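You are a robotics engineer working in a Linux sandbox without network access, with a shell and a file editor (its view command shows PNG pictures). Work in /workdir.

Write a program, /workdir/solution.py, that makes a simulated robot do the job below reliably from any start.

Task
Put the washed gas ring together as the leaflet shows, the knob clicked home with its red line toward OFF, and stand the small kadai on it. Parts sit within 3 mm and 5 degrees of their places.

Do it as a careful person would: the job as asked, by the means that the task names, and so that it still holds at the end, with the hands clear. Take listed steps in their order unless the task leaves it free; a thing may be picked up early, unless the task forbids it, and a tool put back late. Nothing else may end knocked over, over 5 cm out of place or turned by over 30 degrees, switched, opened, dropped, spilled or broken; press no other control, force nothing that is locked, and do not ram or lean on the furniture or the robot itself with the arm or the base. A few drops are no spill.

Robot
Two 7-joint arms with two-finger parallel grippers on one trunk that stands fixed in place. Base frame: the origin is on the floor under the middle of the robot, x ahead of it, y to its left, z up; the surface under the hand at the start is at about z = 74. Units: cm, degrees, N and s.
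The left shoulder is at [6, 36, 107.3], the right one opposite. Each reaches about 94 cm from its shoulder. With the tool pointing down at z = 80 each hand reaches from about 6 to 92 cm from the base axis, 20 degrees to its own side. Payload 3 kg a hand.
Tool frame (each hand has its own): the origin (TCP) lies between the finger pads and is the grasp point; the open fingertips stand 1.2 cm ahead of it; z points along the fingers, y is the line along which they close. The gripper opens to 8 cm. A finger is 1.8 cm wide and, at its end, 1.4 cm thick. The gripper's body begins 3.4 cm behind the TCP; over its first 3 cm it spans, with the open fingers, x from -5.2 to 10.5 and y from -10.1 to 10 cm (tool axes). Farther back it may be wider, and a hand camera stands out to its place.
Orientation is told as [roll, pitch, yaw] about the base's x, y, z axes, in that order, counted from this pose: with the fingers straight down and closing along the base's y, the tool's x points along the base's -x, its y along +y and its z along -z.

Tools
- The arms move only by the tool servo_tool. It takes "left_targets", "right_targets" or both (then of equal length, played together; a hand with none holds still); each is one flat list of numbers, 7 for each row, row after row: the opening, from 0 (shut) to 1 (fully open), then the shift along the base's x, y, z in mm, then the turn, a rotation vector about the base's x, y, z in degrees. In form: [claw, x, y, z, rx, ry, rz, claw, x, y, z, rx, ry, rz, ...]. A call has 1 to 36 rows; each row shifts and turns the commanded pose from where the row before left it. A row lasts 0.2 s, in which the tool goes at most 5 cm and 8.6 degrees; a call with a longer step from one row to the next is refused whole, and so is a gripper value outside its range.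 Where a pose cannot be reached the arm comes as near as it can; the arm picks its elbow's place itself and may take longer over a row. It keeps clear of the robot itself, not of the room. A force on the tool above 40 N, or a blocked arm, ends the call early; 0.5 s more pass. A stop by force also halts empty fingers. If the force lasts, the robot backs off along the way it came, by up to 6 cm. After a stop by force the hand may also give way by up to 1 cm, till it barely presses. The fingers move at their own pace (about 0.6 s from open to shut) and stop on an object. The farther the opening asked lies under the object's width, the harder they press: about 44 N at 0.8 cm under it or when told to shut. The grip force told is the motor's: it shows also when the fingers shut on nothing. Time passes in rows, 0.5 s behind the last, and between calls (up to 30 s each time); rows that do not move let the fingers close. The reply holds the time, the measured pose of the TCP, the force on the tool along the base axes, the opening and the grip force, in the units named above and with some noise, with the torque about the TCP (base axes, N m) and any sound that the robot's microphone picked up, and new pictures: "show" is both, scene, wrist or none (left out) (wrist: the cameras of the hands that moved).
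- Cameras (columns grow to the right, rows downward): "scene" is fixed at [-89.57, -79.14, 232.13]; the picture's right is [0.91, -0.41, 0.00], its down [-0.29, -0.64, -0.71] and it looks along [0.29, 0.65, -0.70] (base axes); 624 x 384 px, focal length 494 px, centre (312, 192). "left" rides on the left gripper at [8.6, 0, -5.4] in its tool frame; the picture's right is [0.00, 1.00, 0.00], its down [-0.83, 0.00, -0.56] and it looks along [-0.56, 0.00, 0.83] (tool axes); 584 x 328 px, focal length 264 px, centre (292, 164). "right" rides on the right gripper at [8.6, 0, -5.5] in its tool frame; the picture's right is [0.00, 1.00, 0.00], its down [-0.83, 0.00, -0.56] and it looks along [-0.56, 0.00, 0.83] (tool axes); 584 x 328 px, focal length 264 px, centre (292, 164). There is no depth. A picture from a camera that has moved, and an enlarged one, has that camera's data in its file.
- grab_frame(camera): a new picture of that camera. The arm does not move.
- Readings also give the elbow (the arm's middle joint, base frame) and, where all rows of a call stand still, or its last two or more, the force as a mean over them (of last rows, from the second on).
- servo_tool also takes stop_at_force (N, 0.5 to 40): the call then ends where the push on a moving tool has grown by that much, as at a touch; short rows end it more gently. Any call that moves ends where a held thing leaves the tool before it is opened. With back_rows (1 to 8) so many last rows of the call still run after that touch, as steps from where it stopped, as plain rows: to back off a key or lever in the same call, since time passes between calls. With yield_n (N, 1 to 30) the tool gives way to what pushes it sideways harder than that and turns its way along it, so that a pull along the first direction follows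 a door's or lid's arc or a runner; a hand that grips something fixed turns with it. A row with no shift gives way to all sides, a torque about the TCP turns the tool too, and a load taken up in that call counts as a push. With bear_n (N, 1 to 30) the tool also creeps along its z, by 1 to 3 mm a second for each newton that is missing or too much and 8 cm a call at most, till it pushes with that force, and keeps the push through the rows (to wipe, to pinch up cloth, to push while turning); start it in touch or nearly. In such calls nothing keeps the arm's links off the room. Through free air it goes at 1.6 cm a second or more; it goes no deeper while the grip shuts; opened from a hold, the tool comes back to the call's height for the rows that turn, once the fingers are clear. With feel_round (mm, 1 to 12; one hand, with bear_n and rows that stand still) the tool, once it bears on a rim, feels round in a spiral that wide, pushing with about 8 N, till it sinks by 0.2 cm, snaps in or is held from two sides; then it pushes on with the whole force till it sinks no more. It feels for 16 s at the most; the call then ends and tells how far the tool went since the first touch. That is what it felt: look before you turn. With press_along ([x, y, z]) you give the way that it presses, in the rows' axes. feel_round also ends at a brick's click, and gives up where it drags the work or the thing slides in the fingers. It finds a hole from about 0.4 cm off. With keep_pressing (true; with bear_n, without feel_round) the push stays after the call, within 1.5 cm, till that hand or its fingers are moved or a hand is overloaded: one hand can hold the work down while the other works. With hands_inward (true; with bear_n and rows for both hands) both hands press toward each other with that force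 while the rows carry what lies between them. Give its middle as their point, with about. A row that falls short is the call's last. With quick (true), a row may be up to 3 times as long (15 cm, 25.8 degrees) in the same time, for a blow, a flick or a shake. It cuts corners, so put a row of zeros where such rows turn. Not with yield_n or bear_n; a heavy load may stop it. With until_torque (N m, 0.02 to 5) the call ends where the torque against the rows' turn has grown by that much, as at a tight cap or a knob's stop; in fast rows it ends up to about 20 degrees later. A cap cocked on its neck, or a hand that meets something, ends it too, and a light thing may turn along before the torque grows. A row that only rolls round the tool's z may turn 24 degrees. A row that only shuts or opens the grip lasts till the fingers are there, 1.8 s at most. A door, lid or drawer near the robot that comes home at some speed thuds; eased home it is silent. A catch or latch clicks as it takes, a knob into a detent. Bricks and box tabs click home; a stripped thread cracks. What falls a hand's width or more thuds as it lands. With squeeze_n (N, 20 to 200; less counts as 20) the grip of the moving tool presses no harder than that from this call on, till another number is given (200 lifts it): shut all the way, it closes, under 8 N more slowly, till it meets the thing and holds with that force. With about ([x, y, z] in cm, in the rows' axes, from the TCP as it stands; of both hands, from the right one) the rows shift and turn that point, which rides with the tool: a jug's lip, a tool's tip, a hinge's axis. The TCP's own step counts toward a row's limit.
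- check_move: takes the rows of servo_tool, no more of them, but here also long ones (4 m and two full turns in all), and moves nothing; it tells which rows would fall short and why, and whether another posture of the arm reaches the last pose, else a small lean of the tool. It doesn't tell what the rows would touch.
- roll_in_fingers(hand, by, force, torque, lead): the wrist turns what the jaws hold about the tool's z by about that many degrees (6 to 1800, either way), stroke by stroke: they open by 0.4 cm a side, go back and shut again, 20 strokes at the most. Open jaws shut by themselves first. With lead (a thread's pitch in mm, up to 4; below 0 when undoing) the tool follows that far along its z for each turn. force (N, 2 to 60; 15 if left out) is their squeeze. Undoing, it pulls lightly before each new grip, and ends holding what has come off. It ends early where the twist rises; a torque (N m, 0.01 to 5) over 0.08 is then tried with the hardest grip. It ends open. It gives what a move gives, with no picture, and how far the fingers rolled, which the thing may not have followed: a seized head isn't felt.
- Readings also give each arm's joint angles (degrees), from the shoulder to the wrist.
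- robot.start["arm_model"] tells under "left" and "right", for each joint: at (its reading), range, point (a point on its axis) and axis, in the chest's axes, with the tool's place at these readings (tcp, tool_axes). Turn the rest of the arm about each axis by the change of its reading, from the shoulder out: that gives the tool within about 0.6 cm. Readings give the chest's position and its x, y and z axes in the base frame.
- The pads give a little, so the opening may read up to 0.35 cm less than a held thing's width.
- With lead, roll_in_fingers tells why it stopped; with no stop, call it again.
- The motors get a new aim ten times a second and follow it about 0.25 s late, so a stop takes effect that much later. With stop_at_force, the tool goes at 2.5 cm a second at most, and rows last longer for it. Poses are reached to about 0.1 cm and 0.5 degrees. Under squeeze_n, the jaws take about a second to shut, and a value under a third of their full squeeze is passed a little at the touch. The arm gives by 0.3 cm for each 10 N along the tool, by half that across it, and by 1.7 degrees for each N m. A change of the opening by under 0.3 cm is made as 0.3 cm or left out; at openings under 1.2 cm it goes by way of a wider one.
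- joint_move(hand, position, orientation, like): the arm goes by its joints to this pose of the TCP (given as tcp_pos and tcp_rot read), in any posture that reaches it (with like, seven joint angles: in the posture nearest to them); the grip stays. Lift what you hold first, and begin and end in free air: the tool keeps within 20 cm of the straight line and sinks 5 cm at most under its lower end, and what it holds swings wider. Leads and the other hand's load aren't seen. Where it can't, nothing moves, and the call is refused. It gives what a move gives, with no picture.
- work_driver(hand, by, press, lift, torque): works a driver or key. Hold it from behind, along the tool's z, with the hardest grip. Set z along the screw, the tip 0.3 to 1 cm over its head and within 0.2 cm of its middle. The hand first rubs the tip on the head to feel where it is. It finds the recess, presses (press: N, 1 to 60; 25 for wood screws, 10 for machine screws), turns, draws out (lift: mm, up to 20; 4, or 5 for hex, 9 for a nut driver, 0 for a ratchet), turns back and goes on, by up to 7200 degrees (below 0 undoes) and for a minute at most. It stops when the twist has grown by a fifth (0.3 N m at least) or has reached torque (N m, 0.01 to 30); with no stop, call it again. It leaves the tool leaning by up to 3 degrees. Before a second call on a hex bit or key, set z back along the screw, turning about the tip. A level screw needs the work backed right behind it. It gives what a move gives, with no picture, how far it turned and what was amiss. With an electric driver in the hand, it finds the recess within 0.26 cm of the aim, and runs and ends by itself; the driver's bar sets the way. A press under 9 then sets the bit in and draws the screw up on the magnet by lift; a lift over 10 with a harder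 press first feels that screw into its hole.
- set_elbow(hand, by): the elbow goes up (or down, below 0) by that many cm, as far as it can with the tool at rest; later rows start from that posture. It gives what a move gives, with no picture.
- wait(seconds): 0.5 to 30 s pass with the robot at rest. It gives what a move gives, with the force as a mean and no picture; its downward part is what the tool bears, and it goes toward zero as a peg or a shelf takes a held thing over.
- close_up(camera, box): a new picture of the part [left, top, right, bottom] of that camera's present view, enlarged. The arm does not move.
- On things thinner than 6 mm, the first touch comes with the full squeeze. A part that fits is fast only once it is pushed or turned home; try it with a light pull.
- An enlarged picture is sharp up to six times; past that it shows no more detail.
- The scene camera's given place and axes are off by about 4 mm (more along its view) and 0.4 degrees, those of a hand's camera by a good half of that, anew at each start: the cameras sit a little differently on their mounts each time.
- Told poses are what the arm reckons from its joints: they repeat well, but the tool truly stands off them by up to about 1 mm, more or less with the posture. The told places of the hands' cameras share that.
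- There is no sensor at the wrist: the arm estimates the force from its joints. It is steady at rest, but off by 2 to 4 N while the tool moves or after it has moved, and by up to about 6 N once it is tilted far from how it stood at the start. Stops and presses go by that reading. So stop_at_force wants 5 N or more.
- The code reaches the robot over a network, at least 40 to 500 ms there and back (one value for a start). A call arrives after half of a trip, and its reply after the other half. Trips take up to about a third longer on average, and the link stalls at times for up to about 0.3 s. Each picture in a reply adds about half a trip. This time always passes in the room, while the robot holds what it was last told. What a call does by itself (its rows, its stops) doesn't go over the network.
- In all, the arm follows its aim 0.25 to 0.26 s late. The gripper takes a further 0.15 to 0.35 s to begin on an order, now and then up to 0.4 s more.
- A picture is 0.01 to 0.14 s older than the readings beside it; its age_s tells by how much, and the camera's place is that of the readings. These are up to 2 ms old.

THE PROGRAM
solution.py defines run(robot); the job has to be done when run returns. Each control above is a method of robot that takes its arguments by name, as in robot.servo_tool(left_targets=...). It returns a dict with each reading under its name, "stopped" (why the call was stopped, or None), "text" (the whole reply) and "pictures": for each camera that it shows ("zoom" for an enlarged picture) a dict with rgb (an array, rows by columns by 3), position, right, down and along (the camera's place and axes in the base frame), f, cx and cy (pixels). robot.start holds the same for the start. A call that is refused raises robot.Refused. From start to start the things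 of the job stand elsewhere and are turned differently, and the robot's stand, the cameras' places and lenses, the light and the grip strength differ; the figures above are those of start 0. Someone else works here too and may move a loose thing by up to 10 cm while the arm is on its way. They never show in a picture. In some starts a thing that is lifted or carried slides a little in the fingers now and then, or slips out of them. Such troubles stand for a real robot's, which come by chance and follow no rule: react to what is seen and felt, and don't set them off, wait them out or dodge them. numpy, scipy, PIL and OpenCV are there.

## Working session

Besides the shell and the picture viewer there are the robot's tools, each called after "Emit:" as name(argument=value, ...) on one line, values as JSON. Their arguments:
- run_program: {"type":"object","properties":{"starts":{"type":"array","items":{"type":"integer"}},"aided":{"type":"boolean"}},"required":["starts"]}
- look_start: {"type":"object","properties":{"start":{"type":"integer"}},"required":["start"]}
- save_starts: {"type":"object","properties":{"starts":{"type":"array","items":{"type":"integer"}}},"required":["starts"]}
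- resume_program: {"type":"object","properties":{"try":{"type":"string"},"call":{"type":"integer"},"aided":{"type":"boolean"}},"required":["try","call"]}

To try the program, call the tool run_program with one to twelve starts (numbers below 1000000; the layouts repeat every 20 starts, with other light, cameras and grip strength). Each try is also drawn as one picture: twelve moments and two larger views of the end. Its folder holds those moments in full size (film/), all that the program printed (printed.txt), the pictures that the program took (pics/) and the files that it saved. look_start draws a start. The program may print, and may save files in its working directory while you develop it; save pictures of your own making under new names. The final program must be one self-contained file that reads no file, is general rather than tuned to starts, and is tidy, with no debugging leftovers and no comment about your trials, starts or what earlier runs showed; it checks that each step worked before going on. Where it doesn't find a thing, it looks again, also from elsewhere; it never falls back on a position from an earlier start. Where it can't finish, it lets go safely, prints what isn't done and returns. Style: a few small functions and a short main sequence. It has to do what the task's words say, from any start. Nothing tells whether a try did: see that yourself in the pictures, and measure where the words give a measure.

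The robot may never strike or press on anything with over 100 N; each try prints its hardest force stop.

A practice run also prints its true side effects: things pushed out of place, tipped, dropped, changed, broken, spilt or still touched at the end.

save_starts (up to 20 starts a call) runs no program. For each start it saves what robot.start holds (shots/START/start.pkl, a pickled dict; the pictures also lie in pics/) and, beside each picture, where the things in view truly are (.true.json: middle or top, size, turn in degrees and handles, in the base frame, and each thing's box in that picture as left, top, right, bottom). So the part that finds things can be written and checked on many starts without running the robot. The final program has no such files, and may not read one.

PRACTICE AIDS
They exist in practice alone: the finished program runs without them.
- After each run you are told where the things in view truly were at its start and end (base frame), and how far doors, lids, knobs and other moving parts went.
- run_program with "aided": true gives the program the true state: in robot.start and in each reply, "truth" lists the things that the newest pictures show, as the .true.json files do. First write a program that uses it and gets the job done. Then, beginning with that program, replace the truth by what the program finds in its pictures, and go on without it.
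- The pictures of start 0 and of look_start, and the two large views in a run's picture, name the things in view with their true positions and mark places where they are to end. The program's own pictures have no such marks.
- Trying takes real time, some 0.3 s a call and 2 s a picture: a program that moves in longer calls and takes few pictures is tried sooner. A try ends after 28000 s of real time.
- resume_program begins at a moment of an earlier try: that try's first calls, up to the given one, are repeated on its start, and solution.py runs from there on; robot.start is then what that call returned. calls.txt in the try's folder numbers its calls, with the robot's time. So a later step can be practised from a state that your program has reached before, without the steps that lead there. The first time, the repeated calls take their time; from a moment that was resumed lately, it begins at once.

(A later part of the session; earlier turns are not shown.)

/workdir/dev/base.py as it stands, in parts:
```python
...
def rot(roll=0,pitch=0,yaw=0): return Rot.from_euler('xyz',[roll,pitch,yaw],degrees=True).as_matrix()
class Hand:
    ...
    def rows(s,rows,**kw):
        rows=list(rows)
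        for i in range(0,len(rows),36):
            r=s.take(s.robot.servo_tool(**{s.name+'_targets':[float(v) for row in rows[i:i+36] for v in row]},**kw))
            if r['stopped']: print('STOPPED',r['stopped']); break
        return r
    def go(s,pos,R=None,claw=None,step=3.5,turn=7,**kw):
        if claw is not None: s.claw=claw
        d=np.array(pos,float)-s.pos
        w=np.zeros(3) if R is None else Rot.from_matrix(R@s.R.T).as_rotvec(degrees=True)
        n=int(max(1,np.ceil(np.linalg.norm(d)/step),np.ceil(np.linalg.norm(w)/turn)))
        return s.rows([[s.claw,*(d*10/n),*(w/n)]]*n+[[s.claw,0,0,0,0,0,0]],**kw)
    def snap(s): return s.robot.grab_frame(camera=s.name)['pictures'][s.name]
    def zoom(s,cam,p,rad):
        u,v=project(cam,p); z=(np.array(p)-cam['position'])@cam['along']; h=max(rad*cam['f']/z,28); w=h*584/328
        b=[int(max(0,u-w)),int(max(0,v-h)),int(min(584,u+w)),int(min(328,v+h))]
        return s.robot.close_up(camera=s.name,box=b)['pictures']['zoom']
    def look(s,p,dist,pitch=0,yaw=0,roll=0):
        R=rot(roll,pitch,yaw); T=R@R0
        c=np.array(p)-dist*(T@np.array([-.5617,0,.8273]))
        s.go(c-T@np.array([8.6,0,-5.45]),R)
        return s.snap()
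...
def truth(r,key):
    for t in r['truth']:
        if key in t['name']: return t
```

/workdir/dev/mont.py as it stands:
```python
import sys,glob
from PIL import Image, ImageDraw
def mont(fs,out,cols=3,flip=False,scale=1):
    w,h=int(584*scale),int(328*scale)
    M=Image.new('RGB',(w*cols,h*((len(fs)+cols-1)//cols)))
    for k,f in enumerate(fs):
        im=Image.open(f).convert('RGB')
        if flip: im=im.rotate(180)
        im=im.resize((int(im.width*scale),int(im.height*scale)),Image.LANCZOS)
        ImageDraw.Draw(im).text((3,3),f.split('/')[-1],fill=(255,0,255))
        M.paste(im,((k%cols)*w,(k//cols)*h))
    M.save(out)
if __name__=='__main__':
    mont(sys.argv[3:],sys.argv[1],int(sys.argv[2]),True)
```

```bash
cd /workdir; cat runs/007_start3/printed.txt | cut -c1-330 | grep -v "^over\|^near\|^ *$"
```

```text
down 13.1 [41.9  51.18 75.93] [0.0, 0.0, 0.0] [ 0.4 -0.5  1.8] [0.06, 0.09, 0.28] 8.01 0.1 {"left joints allow a turn about the tool's z of": [230.0, -190.0]} ([41.9, 51.2, 75.0], -88.0, 0, [74.4, 75.5])
grip 14.7 [41.89 51.18 75.93] [0.0, 0.0, 0.0] [-0.4 -0.5  3.5] [0.44, 0.03, 0.34] 5.54 30.1 {"left joints allow a turn about the tool's z of": [230.0, -190.0]} ([41.9, 51.2, 75.0], -88.0, 0, [74.4, 75.5])
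lift 16.4 [41.89 51.23 77.88] [0.0, 0.0, 0.0] [0.9 0.2 0.7] [-0.04, 0.05, 0.07] 5.54 29.8 {"left joints allow a turn about the tool's z of": [230.0, -190.0]} ([41.9, 51.2, 76.9], -88.0, 0, [76.4, 77.5])
up 19.1 [41.85 51.23 94.01] [0.0, 0.0, 0.0] [0.4 0.5 0. ] [-0.03, -0.05, 0.19] 5.54 29.4 {"left joints allow a turn about the tool's z of": [230.0, -140.0]} ([41.9, 51.3, 93.1], -88.0, 0, [92.5, 93.6])
hover 25.4 [56.23 12.13 89.57] [0.1, 0.0, 0.0] [ 1.9 -0.3  0.6] [0.02, 0.3, 0.26] 5.54 29.7 {"left joints allow a turn about the tool's z of": [270.0, -100.0]} ([56.3, 12.1, 88.6], -88.0, 0, [88.1, 89.2])
STOPPED stopped in row 13 (left hand): the force on the tool changed by as much as was asked; the commanded pose now lies on the row's line, as far along as the tool got
placed 81.55 30.0 [56.21 12.03 81.51] [0.0, 0.0, 0.0] [-0.3 -0.2  1.1] [0.19, 0.04, 0.28] 5.54 29.6 {'stopped': "stopped in row 13 (left hand): the force on the tool changed by as much as was asked; the commanded pose now lies on the row's line, as far along as the tool got", "left joints allow a turn about the tool's z of": [27
hold 31.3 [56.21 12.03 81.51] [0.0, 0.0, -0.1] [ 0.5 -0.6  0.1] [0.07, 0.06, 0.26] 5.54 30.3 {"left joints allow a turn about the tool's z of": [270.0, -130.0]} ([56.2, 12.0, 80.6], -88.0, 0, [80.0, 81.2])
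open 32.9 [56.21 12.03 81.51] [0.0, 0.0, 0.0] [ 0.7 -0.6  0.9] [0.05, 0.12, 0.2] 8.01 0.0 {"left joints allow a turn about the tool's z of": [270.0, -130.0]} ([56.2, 12.0, 80.6], -88.0, 0, [80.0, 81.2])
clear 34.4 [56.18 12.02 89.53] [0.0, 0.0, 0.0] [ 2.3 -1.5  1.3] [0.07, 0.18, 0.22] 8.01 0.1 {"left joints allow a turn about the tool's z of": [270.0, -100.0]} ([56.2, 12.0, 80.6], -88.0, 0, [80.0, 81.2])
STOPPED stopped in row 4 (right hand): the force on the tool changed by as much as was asked; the commanded pose now lies on the row's line, as far along as the tool got
down 45.8 [44.91 -7.68 76.51] [0.2, -0.3, 20.2] [-0.2 -0.4  0.2] [0.08, 0.06, 0.03] 6.8 0.0 {'stopped': "stopped in row 4 (right hand): the force on the tool changed by as much as was asked; the commanded pose now lies on the row's line, as far along as the tool got", "right joints allow a turn about the tool's z of": [150.0, -2
grip 47.8 [44.92 -7.67 76.52] [0.1, -0.4, 20.3] [-0.1 -0.4  0.1] [0.09, 0.04, 0.03] 5.28 29.7 {"right joints allow a turn about the tool's z of": [150.0, -270.0]} ([44.9, -7.7, 75.5], -17.0, 0, [74.4, 76.6])
lift 49.5 [44.9  -7.71 78.47] [0.1, -0.4, 20.2] [ 0.1 -1.1 -3.1] [0.24, 0.03, -0.09] 5.28 30.2 {"right joints allow a turn about the tool's z of": [150.0, -270.0]} ([44.9, -7.7, 77.5], -17.0, 0, [76.4, 78.6])
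up 52.0 [44.92 -7.65 94.02] [0.1, -0.3, 20.2] [ 0.3 -1.8 -2. ] [0.24, -0.03, -0.04] 5.24 28.0 {"right joints allow a turn about the tool's z of": [100.0, -220.0]} ([44.9, -7.6, 93.0], -21.0, 0, [91.9, 94.1])
hover 56.2 [56.15 12.04 91.09] [0.0, -0.2, 20.2] [-1.2 -0.5 -1.4] [0.13, 0.05, 0.02] 5.24 28.6 {"right joints allow a turn about the tool's z of": [100.0, -260.0]} ([56.1, 12.0, 90.1], -21.0, 0, [88.9, 91.2])
STOPPED stopped in row 12 (right hand): the force on the tool changed by as much as was asked; the commanded pose now lies on the row's line, as far along as the tool got
placed 83.10 60.6 [56.28 12.11 83.31] [-0.1, 0.1, 19.7] [ 0.1 -1.   0.3] [0.27, -0.02, 0.02] 5.24 28.1 {'stopped': "stopped in row 12 (right hand): the force on the tool changed by as much as was asked; the commanded pose now lies on the row's line, as far along as the tool got", "right joints allow a turn about the tool's z of"
hold 62.0 [56.28 12.11 83.31] [-0.1, 0.1, 19.7] [ 0.  -0.9  0.4] [0.26, -0.02, 0.03] 5.24 28.2 {"right joints allow a turn about the tool's z of": [120.0, -260.0]} ([56.2, 12.1, 82.3], -22.0, 0, [81.2, 83.4])
open 63.7 [56.28 12.1  83.31] [-0.1, 0.1, 19.7] [ 0.2 -0.9  0.4] [0.25, -0.01, 0.03] 6.82 0.0 {"right joints allow a turn about the tool's z of": [120.0, -260.0]} ([56.2, 12.1, 82.3], -22.0, 0, [81.2, 83.4])
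clear 65.2 [56.25 12.13 91.34] [-0.1, 0.1, 19.7] [-0.1 -1.5 -0.6] [0.29, -0.06, 0.11] 6.82 0.0 {"right joints allow a turn about the tool's z of": [100.0, -260.0]} ([56.2, 12.1, 82.3], -22.0, 0, [81.2, 83.4])
down 73.8 [ 38.79 -16.24  75.96] [0.0, -0.1, 0.1] [ 0.6 -0.2 -0.3] [0.13, -0.01, 0.1] 7.13 0.0 {"right joints allow a turn about the tool's z of": [140.0, -290.0]} ([38.8, -16.2, 75.0], 180.0, 0, [74.4, 75.7])
grip 76.0 [ 38.78 -16.19  75.96] [0.1, 0.2, -0.3] [ 0.1 -1.3 -0.4] [0.39, -0.17, 0.03] 5.74 29.7 {"right joints allow a turn about the tool's z of": [140.0, -290.0]} ([38.8, -16.2, 75.1], 179.0, 0, [74.4, 75.7])
lift 77.7 [ 38.76 -16.27  77.93] [0.1, 0.2, -0.3] [ 0.  -0.7 -3.5] [0.14, -0.12, 0.12] 5.74 29.6 {"right joints allow a turn about the tool's z of": [140.0, -290.0]} ([38.8, -16.2, 77.0], 179.0, 0, [76.4, 77.7])
up 80.3 [ 38.78 -16.26  94.05] [0.0, 0.2, -0.3] [ 0.  -1.  -3.5] [0.08, 0.07, -0.08] 5.74 30.5 {"right joints allow a turn about the tool's z of": [130.0, -280.0]} ([38.8, -16.2, 93.2], 179.0, 0, [92.5, 93.8])
hover 85.7 [56.19 12.12 92.54] [0.1, 0.1, 20.1] [-0.1 -1.1 -1.7] [0.18, -0.01, -0.08] 5.74 30.0 {"right joints allow a turn about the tool's z of": [100.0, -260.0]} ([56.2, 12.1, 91.5], -162.0, 0, [90.9, 92.2])
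STOPPED stopped in row 13 (right hand): the force on the tool changed by as much as was asked; the commanded pose now lies on the row's line, as far along as the tool got
placed 84.50 90.2 [56.21 12.11 84.45] [0.1, 0.1, 20.1] [-0.3 -0.5  1.2] [0.05, 0.03, 0.06] 5.74 29.9 {'stopped': "stopped in row 13 (right hand): the force on the tool changed by as much as was asked; the commanded pose now lies on the row's line, as far along as the tool got", "right joints allow a turn about the tool's z of": 
hold 91.5 [56.21 12.11 84.45] [0.1, 0.1, 20.1] [-0.4 -0.5  1.3] [0.05, 0.03, 0.06] 5.74 30.1 {"right joints allow a turn about the tool's z of": [120.0, -260.0]} ([56.2, 12.1, 83.5], -162.0, 0, [82.8, 84.1])
open 93.1 [56.22 12.1  84.44] [0.1, 0.1, 20.1] [-0.4 -0.9  1.3] [0.05, 0.05, 0.06] 7.04 0.0 {"right joints allow a turn about the tool's z of": [120.0, -260.0]} ([56.2, 12.1, 83.5], -162.0, 0, [82.8, 84.1])
clear 94.6 [56.2  12.05 92.46] [0.1, 0.1, 20.1] [ 0.4 -1.  -0.2] [0.12, 0.01, -0.09] 7.04 0.0 {"right joints allow a turn about the tool's z of": [100.0, -260.0]} ([56.2, 12.1, 83.5], -162.0, 0, [82.8, 84.1])
down 103.6 [ 46.15 -21.55  76.11] [-0.1, 0.0, -0.4] [ 0.5 -1.5 -0.7] [0.15, 0.04, 0.11] 7.04 0.0 {"right joints allow a turn about the tool's z of": [150.0, -280.0]} ([46.1, -21.6, 75.1], -94.0, 0, [74.4, 75.8])
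grip 105.6 [ 46.14 -21.56  76.12] [-0.1, -0.1, -0.4] [ 0.4 -1.5 -0.7] [0.14, 0.03, 0.11] 5.81 30.3 {"right joints allow a turn about the tool's z of": [150.0, -280.0]} ([46.1, -21.6, 75.1], -95.0, 0, [74.4, 75.9])
lift 107.2 [ 46.18 -21.5   78.08] [-0.1, -0.1, -0.4] [-1.  -1.3 -2.6] [0.2, -0.14, -0.23] 5.81 30.6 {"right joints allow a turn about the tool's z of": [150.0, -280.0]} ([46.1, -21.5, 77.1], -95.0, 0, [76.4, 77.8])
up 109.7 [ 46.1  -21.6   94.08] [-0.1, -0.1, -0.5] [-0.8 -0.7 -1.3] [0.11, -0.07, 0.05] 5.81 30.3 {"right joints allow a turn about the tool's z of": [100.0, -230.0]} ([46.0, -21.6, 93.1], -95.0, 0, [92.4, 93.8])
hover 115.2 [56.27 12.16 93.44] [-0.1, 0.2, 20.5] [-0.4 -0.9 -1.2] [0.03, 0.03, 0.01] 5.81 30.0 {"right joints allow a turn about the tool's z of": [100.0, -260.0]} ([56.2, 12.2, 92.5], -74.0, 0, [91.7, 93.2])
STOPPED stopped in row 13 (right hand): the force on the tool changed by as much as was asked; the commanded pose now lies on the row's line, as far along as the tool got
placed 85.40 120.0 [56.28 12.25 85.29] [-0.7, -0.2, 19.9] [-0.1 -1.5  0.7] [0.24, -0.19, 0.08] 5.81 29.8 {'stopped': "stopped in row 13 (right hand): the force on the tool changed by as much as was asked; the commanded pose now lies on the row's line, as far along as the tool got", "right joints allow a turn about the tool's z o
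hold 121.3 [56.28 12.25 85.29] [-0.7, -0.2, 19.9] [-0.3 -1.4  0.7] [0.25, -0.21, 0.07] 5.81 29.7 {"right joints allow a turn about the tool's z of": [120.0, -260.0]} ([56.2, 12.2, 84.3], -74.0, 0, [83.5, 85.0])
open 122.9 [56.28 12.24 85.29] [-0.7, -0.2, 19.9] [-0.2 -1.5  0.6] [0.27, -0.19, 0.07] 7.19 0.0 {"right joints allow a turn about the tool's z of": [120.0, -260.0]} ([56.2, 12.2, 84.2], -74.0, 0, [83.5, 84.9])
clear 124.4 [56.22 12.23 93.29] [-0.7, -0.2, 19.9] [ 0.3 -0.4 -0.8] [0.22, 0.09, 0.01] 7.19 0.1 {"right joints allow a turn about the tool's z of": [100.0, -260.0]} ([56.2, 12.2, 84.2], -74.0, 0, [83.5, 84.9])
down 135.5 [55.27 46.89 79.84] [-0.1, -0.1, 40.2] [ 2.2 -2.2  1. ] [0.09, 0.26, 0.3] 2.86 0.0 {"left joints allow a turn about the tool's z of": [280.0, -130.0]} ([60.2, 51.1, 77.4], -95.0, 0, [74.4, 80.4])
grip 137.2 [55.27 46.88 79.84] [0.1, 0.1, 40.1] [ 1.5 -1.7  1.3] [0.15, 0.11, 0.26] 0.4 29.7 {"left joints allow a turn about the tool's z of": [280.0, -130.0]} ([60.2, 51.1, 77.4], -95.0, 0, [74.4, 80.4])
lift 138.9 [55.22 46.86 81.83] [0.2, 0.4, 40.2] [ 1.  -1.4 -2. ] [0.02, 0.27, 0.03] 0.4 30.2 {"left joints allow a turn about the tool's z of": [280.0, -130.0]} ([60.2, 51.0, 79.4], -95.0, 0, [76.3, 82.4])
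up 141.1 [55.22 46.88 94.  ] [0.0, 0.0, 40.2] [ 0.4 -1.4 -2.4] [0.0, 0.16, 0.03] 0.4 30.4 {"left joints allow a turn about the tool's z of": [230.0, -90.0]} ([60.1, 51.1, 91.6], -95.0, 0, [88.6, 94.6])
hover 147.1 [52.53 17.38 93.38] [0.0, -0.2, -55.4] [ 1.2 -0.2 -0.8] [0.1, 0.27, 0.27] 0.4 30.4 {"left joints allow a turn about the tool's z of": [170.0, -150.0]} ([56.2, 12.0, 91.0], 170.0, 0, [88.0, 94.0])
STOPPED stopped in row 13 (left hand): the force on the tool changed by as much as was asked; the commanded pose now lies on the row's line, as far along as the tool got
placed 85.40 151.6 [52.43 17.44 85.44] [0.0, -0.1, -54.9] [ 0.9 -2.1 -2. ] [0.21, 0.18, 0.11] 0.4 29.9 {'stopped': "stopped in row 13 (left hand): the force on the tool changed by as much as was asked; the commanded pose now lies on the row's line, as far along as the tool got", "left joints allow a turn about the tool's z of": 
hold 152.8 [52.45 17.43 85.45] [0.0, 0.0, -54.9] [ 1.  -2.2 -2.1] [0.24, 0.19, 0.13] 0.4 30.2 {"left joints allow a turn about the tool's z of": [220.0, -160.0]} ([56.2, 12.2, 83.0], 170.0, 0, [80.0, 86.0])
open 154.5 [52.45 17.43 85.46] [0.0, 0.0, -54.9] [ 1.  -1.9  0. ] [0.09, 0.13, 0.08] 2.79 0.1 {"left joints allow a turn about the tool's z of": [220.0, -160.0]} ([56.2, 12.2, 83.0], 170.0, 0, [80.0, 86.0])
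clear 155.9 [52.48 17.45 93.39] [0.0, 0.0, -54.9] [ 0.6 -2.3  0.9] [0.27, 0.14, 0.09] 2.79 0.1 {"left joints allow a turn about the tool's z of": [170.0, -150.0]} ([56.2, 12.2, 83.0], 170.0, 0, [80.0, 86.0])
knob yaw -90.0 -10.0
down 166.0 [ 46.84 -28.26  76.89] [0.0, 0.0, -0.2] [-0.6 -0.7  0.2] [0.19, -0.06, 0.05] 4.8 0.2 {"right joints allow a turn about the tool's z of": [160.0, -270.0]} ([46.8, -28.3, 75.6], -90.0, 0, [74.4, 76.8])
grip 167.9 [ 46.83 -28.26  76.89] [0.0, -0.1, -0.2] [-0.7 -0.7  0.3] [0.18, -0.06, 0.05] 2.86 30.4 {"right joints allow a turn about the tool's z of": [160.0, -270.0]} ([46.8, -28.3, 75.6], -90.0, 0, [74.4, 76.8])
lift 169.6 [ 46.87 -28.27  78.87] [0.0, -0.1, -0.2] [ 0.2 -1.4 -1.5] [0.16, -0.02, -0.07] 2.86 30.0 {"right joints allow a turn about the tool's z of": [160.0, -270.0]} ([46.8, -28.2, 77.6], -90.0, 0, [76.4, 78.8])
up 172.1 [ 46.8  -28.28  94.01] [0.0, -0.1, -0.2] [-0.5 -1.2 -0.9] [0.08, -0.18, -0.07] 2.86 30.2 {"right joints allow a turn about the tool's z of": [110.0, -220.0]} ([46.7, -28.3, 92.7], -90.0, 0, [91.5, 93.9])
hover 177.5 [42.48  6.83 90.78] [-0.3, 0.1, -10.0] [-0.1 -2.4 -0.4] [0.38, 0.01, 0.0] 2.86 29.7 {"right joints allow a turn about the tool's z of": [60.0, -310.0]} ([42.4, 6.8, 89.5], -99.0, 0, [88.3, 90.7])
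placed 82.80 182.1 [42.53  6.9  82.92] [0.1, 0.0, -10.0] [-4.2 -6.7 14.7] [0.15, -0.02, 0.13] 2.86 30.3 {"right joints allow a turn about the tool's z of": [100.0, -310.0]} ([42.5, 6.9, 81.6], -99.0, 0, [80.4, 82.8])
hold 183.4 [42.54  6.9  82.92] [0.1, 0.0, -10.0] [-4.1 -6.6 14.5] [0.14, -0.03, 0.13] 2.86 29.6 {"right joints allow a turn about the tool's z of": [100.0, -310.0]} ([42.5, 6.9, 81.6], -99.0, 0, [80.4, 82.8])
open 186.2 [42.52  6.87 82.95] [0.1, 0.1, -10.0] [-1.3 -1.6 -0.7] [0.17, -0.04, 0.15] 4.77 0.0 {"right joints allow a turn about the tool's z of": [100.0, -310.0]} ([42.4, 6.9, 81.6], -99.0, 0, [80.4, 82.8])
clear 187.6 [42.47  6.85 90.34] [0.1, 0.0, -10.0] [ 0.3 -0.5 -1.2] [0.19, 0.05, 0.04] 4.77 0.2 {"right joints allow a turn about the tool's z of": [60.0, -310.0]} ([42.4, 6.9, 81.6], -99.0, 0, [80.4, 82.8])
down 197.3 [ 51.51 -18.9   78.83] [-20.0, 0.2, 86.1] [ 0.  -0.4  0.9] [0.09, 0.09, 0.08] 3.17 0.1 {"right joints allow a turn about the tool's z of": [250.0, -220.0]} ([59.8, -19.5, 77.5], -94.0, 0, [74.4, 80.5])
grip 199.2 [ 51.46 -18.91  78.79] [-19.9, -0.3, 86.1] [-0.5  0.3  0.3] [0.2, 0.21, 0.14] 0.44 29.8 {"right joints allow a turn about the tool's z of": [250.0, -220.0]} ([59.7, -19.5, 77.6], -95.0, 1, [74.3, 80.8])
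lift 200.8 [ 51.48 -18.9   80.86] [-20.3, -0.1, 86.1] [-0.9 -0.2 -3. ] [0.02, -0.03, -0.07] 0.42 29.7 {"right joints allow a turn about the tool's z of": [240.0, -220.0]} ([60.3, -19.6, 77.6], -95.0, 2, [74.3, 80.9])
STOPPED stopped in row 4 (right hand): the held thing left the tool; the commanded pose is now the measured one
up 202.3 [ 51.52 -18.97  87.83] [-20.2, -0.1, 86.0] [-0.6 -0.3 -1.3] [0.13, 0.06, -0.08] 0.0 23.4 {'stopped': 'stopped in row 4 (right hand): the held thing left the tool; the commanded pose is now the measured one', "right joints allow a turn about the tool's z of": [230.0, -190.0], 'stopped in row 4 (right hand)': 'the held th
hover 214.8 [48.01 13.47 98.4 ] [-19.8, 0.0, 79.8] [-0.6 -1.1 -2.2] [0.12, 0.01, -0.08] 0.0 23.4 {"right joints allow a turn about the tool's z of": [130.0, -210.0]} ([61.3, -19.7, 77.5], -95.0, 0, [74.4, 80.5])
placed 90.40 219.4 [48.06 13.41 90.03] [-20.3, -0.1, 80.1] [-0.6 -0.1  0.6] [0.15, 0.05, 0.12] 0.0 23.1 {"right joints allow a turn about the tool's z of": [180.0, -220.0]} ([61.3, -19.7, 77.5], -95.0, 0, [74.4, 80.5])
hold 220.7 [48.07 13.41 90.04] [-20.3, -0.1, 80.1] [-0.7 -0.1  0.6] [0.16, 0.04, 0.12] 0.0 23.1 {"right joints allow a turn about the tool's z of": [180.0, -220.0]} ([61.3, -19.7, 77.5], -95.0, 0, [74.4, 80.5])
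open 222.3 [48.07 13.41 90.04] [-20.2, 0.3, 80.1] [-0.7  0.   0.3] [0.08, 0.0, 0.1] 3.19 0.1 {"right joints allow a turn about the tool's z of": [180.0, -220.0]} ([61.3, -19.7, 77.5], -95.0, 0, [74.4, 80.5])
clear 223.8 [47.97 13.42 98.05] [-20.2, 0.2, 79.8] [-1.   0.4 -0.8] [0.09, 0.01, -0.2] 3.19 0.1 {"right joints allow a turn about the tool's z of": [130.0, -210.0]} ([61.3, -19.7, 77.5], -95.0, 0, [74.4, 80.5])
```

```bash
cd /workdir; cd runs/007_start3; grep -i -c "click\|sound" printed.txt; python3 - <<'EOF'
import sys,glob; sys.path.insert(0,'/workdir/dev')
from mont import mont
fs=sorted(glob.glob('pics/*.png'))[5:]
print(len(fs),[f[5:8] for f in fs])
n=10
sel=[fs[k*n+j] for k in range(6) for j in (2,5,9)]
mont(sel,'/workdir/pics/a.png',3)
mont(fs[60:66]+fs[-1:],'/workdir/pics/b.png',3)
EOF
```

```text
0
71 ['006', '009', '010', '011', '012', '016', '017', '018', '021', '022', '028', '030', '031', '033', '034', '037', '038', '039', '042', '043', '047', '050', '051', '052', '054', '057', '058', '059', '062', '063', '067', '070', '071', '072', '073', '076', '077', '079', '081', '083', '088', '090', '091', '092', '094', '096', '098', '099', '101', '102', '107', '110', '111', '112', '113', '116', '117', '118', '120', '122', '125', '127', '129', '130', '131', '133', '137', '138', '139', '142', '143']
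```

View /workdir/pics/a.png

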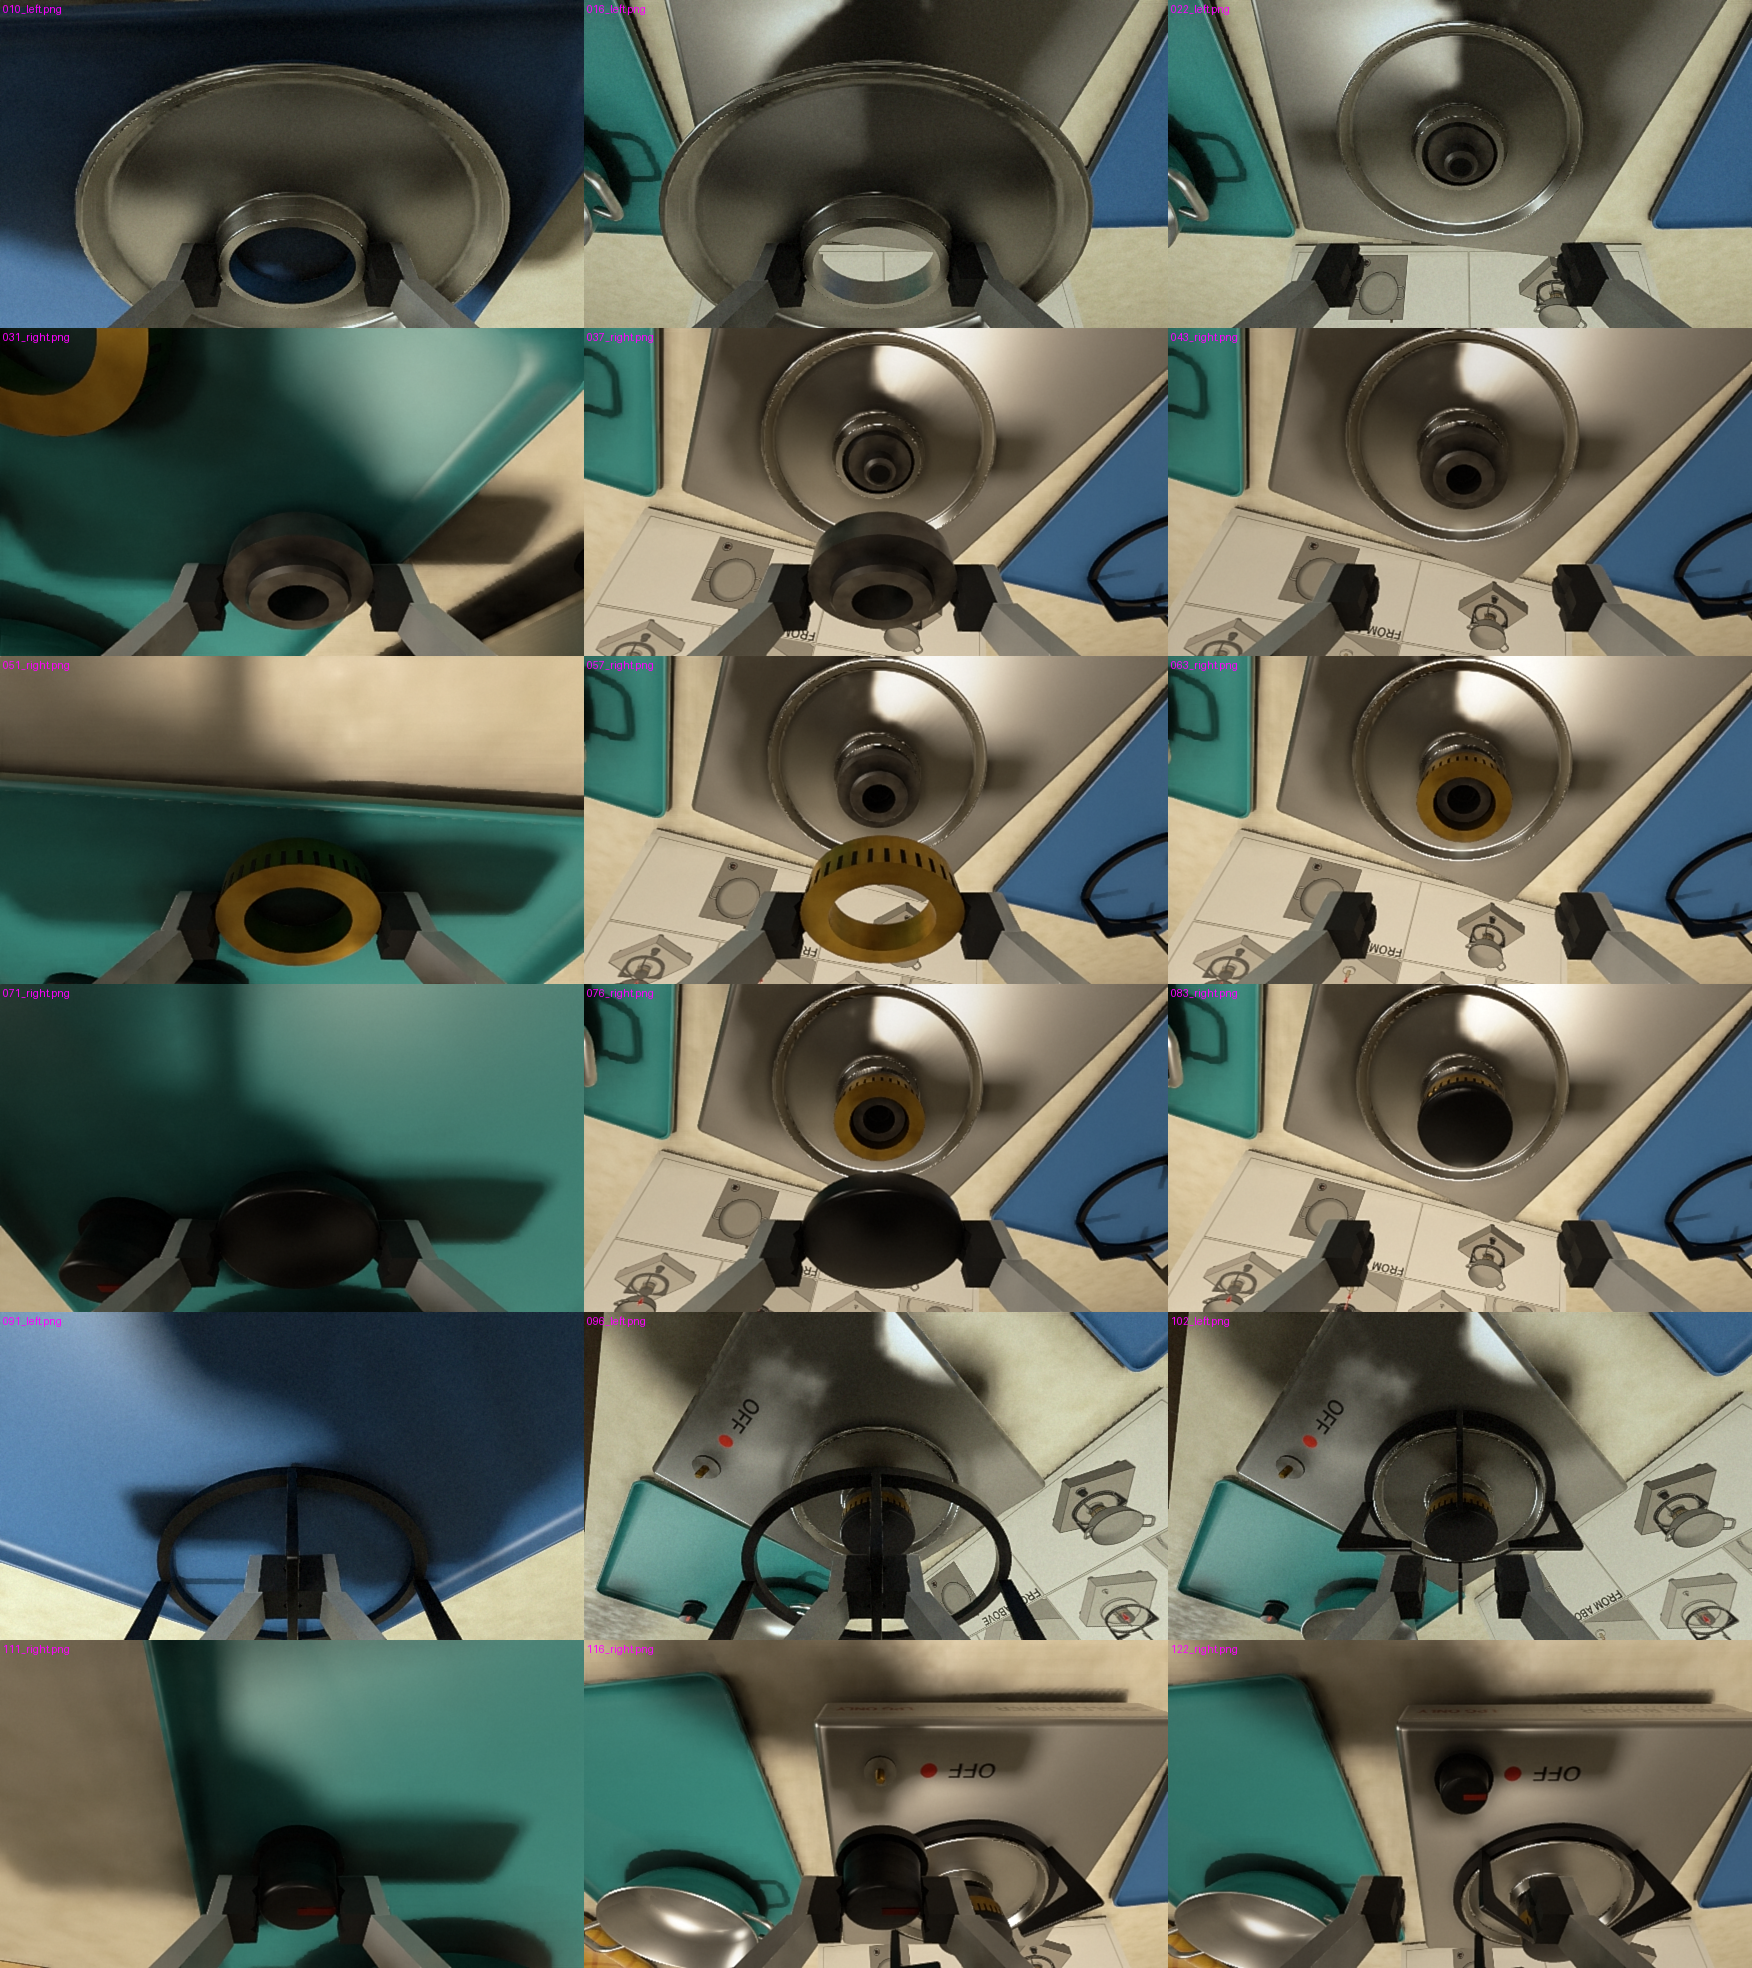

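View /workdir/pics/b.png

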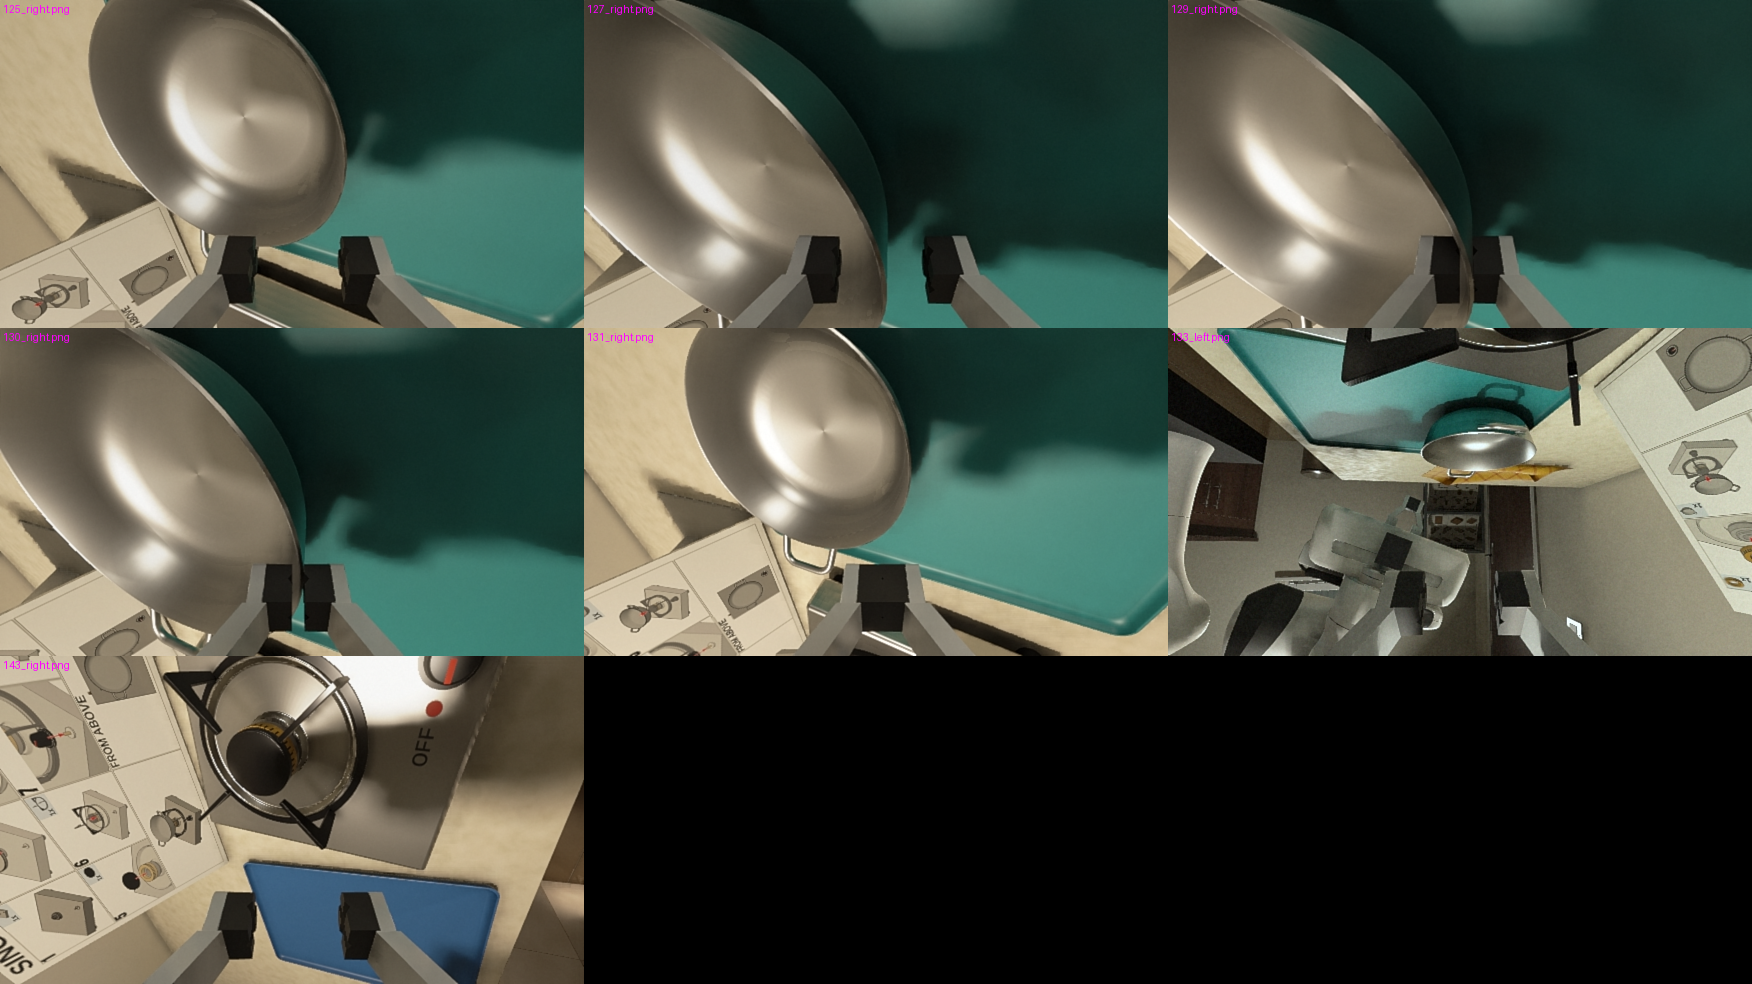

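```bash
cd /workdir; grep " 17[7-9]\.\| 18[0-9]\.\| 19[0-9]\." runs/007_start3/calls.txt | tr '\n' ';'; cat > dev/e5.py <<'EOF'
def run(robot):
    H=Hand(robot,'right'); s=robot.start; H.claw=0
    def say(tag,k):
        r=H.r; ex={a:b for a,b in r.items() if not a.startswith(('left','right','chest')) and a not in('text','pictures','truth','t','arm_model') and b is not None}
        t=truth(r,k)
        print(tag,r['t'],H.pos,r[H.name+'_tcp_rot'],H.force,r[H.name+'_ft_torque'],H.width,r[H.name+'_grasp_force'],str(ex)[:150],t and (t['centre'],t['yaw'],t['tilt'],t['foot_top_z']))
    for i in range(6):
        H.rows([[0,0,0,-1,0,0,0],[0,0,0,0,0,0,0]],show='wrist'); say('push','knob')
        if H.force[2]>30: break
    for i in range(5):
        H.rows([[0,0,0,3,0,0,0],[0,0,0,0,0,0,0]],show='wrist'); say('pull','knob')
    H.claw=.6; H.go(H.pos); H.go(H.pos+[0,0,12],show='wrist'); say('off','knob')
    for z,roll in ((4.4,20),(3.9,20),(3.9,25)):
        H.go([50,-19,95],rot(),show='wrist'); t=truth(H.r,'kadai'); ay=t['yaw']+90
        P=np.array([*t['centre'][:2],74.4])+rot(yaw=ay)@[-8.55+(5.1-z)*.36,0,z]; Rp=rot(yaw=ay+90)@rot(roll=-roll)
        H.go(P+[0,0,6],Rp,claw=.4); H.go(P,Rp,step=1); H.claw=0; H.rows([[0,0,0,0,0,0,0]]*3,show='wrist'); say('grip','kadai')
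        for i in range(3): H.go(H.pos+[0,0,1],step=.5,show='wrist'); say('lift','kadai')
        H.go(P+[0,0,8],step=1,show='wrist'); say('up','kadai')
        H.go(P+[0,0,2],step=1); H.go(P-[0,0,.3],step=.4,stop_at_force=6); H.claw=.4; H.go(H.pos); H.go(H.pos+[0,0,6])
    print(' '*1500)
EOF
cat dev/base.py dev/e5.py > solution.py
```

```text
90 177.5 s servo_tool;91 178.8 s servo_tool;92 182.1 s servo_tool;93 183.4 s servo_tool;94 186.2 s servo_tool;95 187.6 s servo_tool;96 189.1 s servo_tool;97 192.8 s servo_tool;98 194.4 s servo_tool;99 195.7 s servo_tool;100 197.3 s servo_tool;101 199.2 s servo_tool;
```

Emit:
resume_program(try="runs/007_start3", call=93, aided=true)

```text
start 3: the program ran to its end; ended at 273 s after 49 calls; force stops 0; side effects: none; picture: runs/008_start3/film.png
truly, at the start (base frame, cm): single gas ring middle [53.4, 12.6, 78.2], turned -100.0 degrees; round drip tray middle [41.9, 51.2, 75.0], turned -88.0 degrees; grey burner base middle [44.9, -7.7, 75.5], turned -17.0 degrees; brass flame ring middle [38.8, -16.2, 75.0], turned 180.0 degrees; black burner top middle [46.1, -21.6, 75.1], turned -94.0 degrees; four prong pot rest middle [60.2, 51.1, 77.4], turned -95.0 degrees; small aluminium kadai middle [59.8, -19.5, 77.5], turned -94.0 degrees; black gas ring knob middle [46.8, -28.3, 75.6], turned -90.0 degrees; gas ring leaflet middle [82.7, 13.0, 87.3], turned -90.0 degrees; teal drying tray middle [51.8, -18.9, 74.6], turned -94.0 degrees; blue drying tray middle [51.3, 46.2, 74.6], turned -88.0 degrees
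truly, at the end (base frame, cm): single gas ring middle [53.4, 12.6, 78.2], turned -100.0 degrees; round drip tray middle [56.2, 12.0, 80.6], turned -88.0 degrees; black burner top middle [56.2, 12.2, 84.2], turned -74.0 degrees; four prong pot rest middle [56.2, 12.1, 83.0], turned 170.0 degrees; small aluminium kadai middle [60.8, -19.4, 77.5], turned -91.0 degrees; black gas ring knob middle [42.4, 6.8, 81.5], turned -99.0 degrees; teal drying tray middle [51.8, -18.9, 74.6], turned -94.0 degrees; blue drying tray middle [51.3, 46.2, 74.6], turned -88.0 degrees; yellow napkin middle [71.1, -45.9, 74.6], its own corners [[63.7, -45.8, 74.1], [53.4, -55.4, 74.2], [72.1, -39.7, 74.2], [90.5, -39.3, 74.9]], 54% lying open; gas ring leaflet middle [82.7, 13.0, 87.3], turned -90.0 degrees
 was asked; the commanded pose now lies on the row's line, as far along as the tool got
grip 259.1 [ 52.37 -19.34  78.21] [-24.2, 0.1, 88.9] [-0.5 -0.5 -1.3] [0.18, 0.2, 0.14] 0.44 29.5 {} ([60.5, -19.5, 78.1], -91.0, 5, [74.2, 82.1])
lift 261.1 [ 52.31 -19.37  79.34] [-24.8, 0.0, 88.9] [ 0.2  0.5 -4.5] [-0.03, 0.21, -0.19] 0.44 30.2 {} ([60.5, -19.5, 79.3], -91.0, 6, [75.3, 83.4])
lift 262.4 [ 52.35 -19.35  80.26] [-24.8, 0.0, 88.9] [ 0.5  0.5 -5. ] [0.04, 0.23, -0.1] 0.44 29.9 {} ([60.5, -19.5, 80.2], -91.0, 6, [76.2, 84.3])
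lift 263.7 [ 52.35 -19.31  81.2 ] [-24.8, 0.0, 88.9] [-0.1 -0.2 -5.1] [0.01, 0.07, -0.09] 0.44 29.9 {} ([60.5, -19.5, 81.2], -91.0, 6, [77.1, 85.3])
up 266.0 [ 52.38 -19.45  86.35] [-24.9, 0.1, 88.9] [ 0.2 -0.5 -4.9] [0.06, 0.26, -0.08] 0.44 30.0 {} ([60.5, -19.6, 86.3], -91.0, 6, [82.3, 90.4])
STOPPED stopped in row 7 (right hand): the force on the tool changed by as much as was asked; the commanded pose now lies on the row's line, as far along as the tool got
```

```bash
cd /workdir; cat runs/008*/printed.txt | cut -c1-250 | grep -v "^ *$"
```

```text
push 184.7 [42.53  6.9  82.9 ] [0.1, 0.0, -10.0] [-4.1 -6.6 14.5] [0.15, -0.04, 0.11] 2.86 29.8 {} ([42.5, 6.9, 81.6], -99.0, 0, [80.4, 82.8])
push 185.7 [42.53  6.9  82.9 ] [0.1, 0.0, -10.0] [-4.9 -7.7 16.9] [0.13, -0.01, 0.12] 2.86 30.5 {} ([42.5, 6.9, 81.6], -99.0, 0, [80.4, 82.8])
push 186.8 [42.53  6.89 82.89] [0.1, 0.0, -10.0] [-5.4 -8.2 19.1] [0.12, 0.0, 0.12] 2.86 30.1 {} ([42.5, 6.9, 81.6], -99.0, 0, [80.4, 82.8])
push 187.9 [42.55  6.82 82.76] [0.0, 0.0, -10.0] [-5.9 -9.6 19.4] [0.09, 0.05, 0.14] 2.86 29.5 {'heard': 'snap'} ([42.4, 6.9, 81.5], -99.0, 0, [80.3, 82.7])
push 189.0 [42.55  6.82 82.73] [0.1, 0.0, -10.0] [-5.7 -8.9 20.8] [0.1, 0.02, 0.14] 2.86 30.3 {} ([42.4, 6.9, 81.5], -99.0, 0, [80.3, 82.7])
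push 190.1 [42.55  6.83 82.62] [0.1, 0.0, -10.0] [-5.7 -8.7 21. ] [0.08, -0.03, 0.11] 2.88 29.7 {} ([42.4, 6.9, 81.5], -99.0, 0, [80.3, 82.7])
pull 191.1 [42.55  6.83 82.62] [0.1, -0.1, -10.0] [-2.4 -7.2 14.5] [0.11, -0.1, 0.12] 2.88 29.6 {} ([42.4, 6.9, 81.5], -99.0, 0, [80.3, 82.7])
pull 192.2 [42.55  6.83 82.62] [0.2, 0.0, -10.0] [-0.6 -4.8  7.5] [0.17, -0.13, 0.13] 2.88 30.2 {} ([42.4, 6.9, 81.5], -99.0, 0, [80.3, 82.7])
pull 193.3 [42.55  6.82 82.62] [0.1, 0.0, -10.1] [ 1.3 -2.5  0.3] [0.2, -0.16, 0.11] 2.88 29.9 {} ([42.4, 6.9, 81.5], -99.0, 0, [80.3, 82.7])
pull 194.4 [42.55  6.82 82.62] [0.2, 0.0, -10.1] [ 2.9 -0.3 -6.5] [0.29, -0.19, 0.11] 2.88 30.1 {} ([42.4, 6.9, 81.5], -99.0, 0, [80.3, 82.7])
pull 195.5 [42.54  6.82 82.63] [0.2, 0.1, -10.1] [  4.7   1.9 -13. ] [0.3, -0.23, 0.09] 2.88 30.4 {} ([42.4, 6.8, 81.5], -99.0, 0, [80.3, 82.7])
off 198.8 [42.43  6.89 95.28] [0.1, 0.0, -10.1] [ 0.2 -0.7 -0.7] [0.18, 0.06, -0.09] 4.8 0.0 {} ([42.4, 6.8, 81.5], -99.0, 0, [80.3, 82.7])
grip 208.8 [ 51.49 -18.96  78.67] [-20.1, 0.2, 86.0] [ 0.7  0.3 -1.2] [0.16, 0.22, 0.08] 0.44 29.9 {} ([59.7, -19.6, 77.6], -95.0, 1, [74.3, 80.9])
lift 210.8 [ 51.58 -18.9   79.77] [-19.9, 0.3, 86.0] [ 0.3  0.  -5.1] [0.07, 0.22, -0.06] 0.44 30.2 {} ([59.8, -19.5, 78.6], -95.0, 1, [75.4, 81.8])
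lift 212.1 [ 51.58 -18.82  80.74] [-20.0, 0.2, 86.0] [ 0.3  0.6 -3.4] [-0.02, 0.15, 0.13] 0.48 30.2 {} ([60.0, -19.5, 77.8], -95.0, 4, [74.2, 81.4])
lift 213.4 [ 51.56 -18.87  81.8 ] [-19.9, 0.2, 85.9] [ 0.4  0.8 -5.3] [0.02, 0.22, -0.08] 0.48 30.4 {} ([60.0, -19.6, 78.8], -96.0, 4, [75.2, 82.5])
up 215.5 [ 51.46 -18.94  86.73] [-19.9, 0.3, 85.9] [-0.7 -1.1 -6.1] [0.22, 0.1, -0.05] 0.48 30.2 {} ([59.9, -19.6, 83.8], -96.0, 4, [80.2, 87.4])
STOPPED stopped in row 5 (right hand): the force on the tool changed by as much as was asked; the commanded pose now lies on the row's line, as far along as the tool got
grip 233.9 [ 52.2  -18.69  78.27] [-19.7, 0.1, 84.0] [-1.2 -1.  -0.5] [0.21, 0.06, 0.12] 0.44 29.7 {} ([60.3, -19.4, 77.5], -94.0, 1, [74.3, 80.8])
lift 235.1 [ 52.19 -18.73  79.33] [-19.8, -0.2, 83.9] [-0.4 -0.3 -4.4] [0.16, 0.14, 0.04] 0.44 30.1 {} ([60.3, -19.5, 78.6], -94.0, 1, [75.3, 81.8])
lift 236.4 [ 52.18 -18.67  80.28] [-19.8, -0.2, 84.0] [-0.2  0.3 -4.9] [0.06, 0.14, 0.09] 0.44 30.1 {} ([60.3, -19.4, 79.5], -94.0, 1, [76.3, 82.8])
lift 237.7 [ 52.22 -18.67  81.28] [-19.8, -0.2, 84.0] [-1.  -1.  -4.5] [0.07, 0.32, 0.01] 0.44 29.9 {} ([60.3, -19.4, 80.6], -94.0, 1, [77.3, 83.8])
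up 239.8 [ 52.1  -18.71  86.36] [-20.3, 0.1, 84.0] [-0.8 -0.3 -4.1] [0.08, 0.22, -0.08] 0.4 29.6 {} ([60.3, -19.4, 85.2], -91.0, 3, [81.3, 89.0])
STOPPED stopped in row 5 (right hand): the force on the tool changed by as much as was asked; the commanded pose now lies on the row's line, as far along as the tool got
grip 259.1 [ 52.37 -19.34  78.21] [-24.2, 0.1, 88.9] [-0.5 -0.5 -1.3] [0.18, 0.2, 0.14] 0.44 29.5 {} ([60.5, -19.5, 78.1], -91.0, 5, [74.2, 82.1])
lift 261.1 [ 52.31 -19.37  79.34] [-24.8, 0.0, 88.9] [ 0.2  0.5 -4.5] [-0.03, 0.21, -0.19] 0.44 30.2 {} ([60.5, -19.5, 79.3], -91.0, 6, [75.3, 83.4])
lift 262.4 [ 52.35 -19.35  80.26] [-24.8, 0.0, 88.9] [ 0.5  0.5 -5. ] [0.04, 0.23, -0.1] 0.44 29.9 {} ([60.5, -19.5, 80.2], -91.0, 6, [76.2, 84.3])
lift 263.7 [ 52.35 -19.31  81.2 ] [-24.8, 0.0, 88.9] [-0.1 -0.2 -5.1] [0.01, 0.07, -0.09] 0.44 29.9 {} ([60.5, -19.5, 81.2], -91.0, 6, [77.1, 85.3])
up 266.0 [ 52.38 -19.45  86.35] [-24.9, 0.1, 88.9] [ 0.2 -0.5 -4.9] [0.06, 0.26, -0.08] 0.44 30.0 {} ([60.5, -19.6, 86.3], -91.0, 6, [82.3, 90.4])
STOPPED stopped in row 7 (right hand): the force on the tool changed by as much as was asked; the commanded pose now lies on the row's line, as far along as the tool got
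```

```bash
cd /workdir; cat > dev/e6.py <<'EOF'
def run(robot):
    L=Hand(robot,'left'); Rh=Hand(robot,'right'); s=robot.start; out={'start':s['pictures']}
    for H,y in ((L,42),(Rh,-14)):
        H.go([H.pos[0],H.pos[1],113.5]); H.go([53.4,y,113.5],rot(0,25,0)); robot.wait(seconds=.5)
    for H in (L,Rh): out[H.name]=H.snap()
    pickle.dump(out,open('survey.pkl','wb'))
    if abs(s['left_tcp_pos'][0]-41.63)<.1:
        Rh.go([48,-5,105],rot(0,0,0))
        for yaw in (0,90,180):
            Rh.go([48,-5,105],rot(0,0,yaw)); 
            c=L.look([48,-5,109],40,pitch=-55,yaw=-90); L.zoom(c,[48,-5,110],10)
            out[yaw]=(Rh.pos,Rh.R)
        pickle.dump(out,open('survey.pkl','wb'))
EOF
cat dev/base.py dev/e6.py > solution.py
```

```text
(no output)
```

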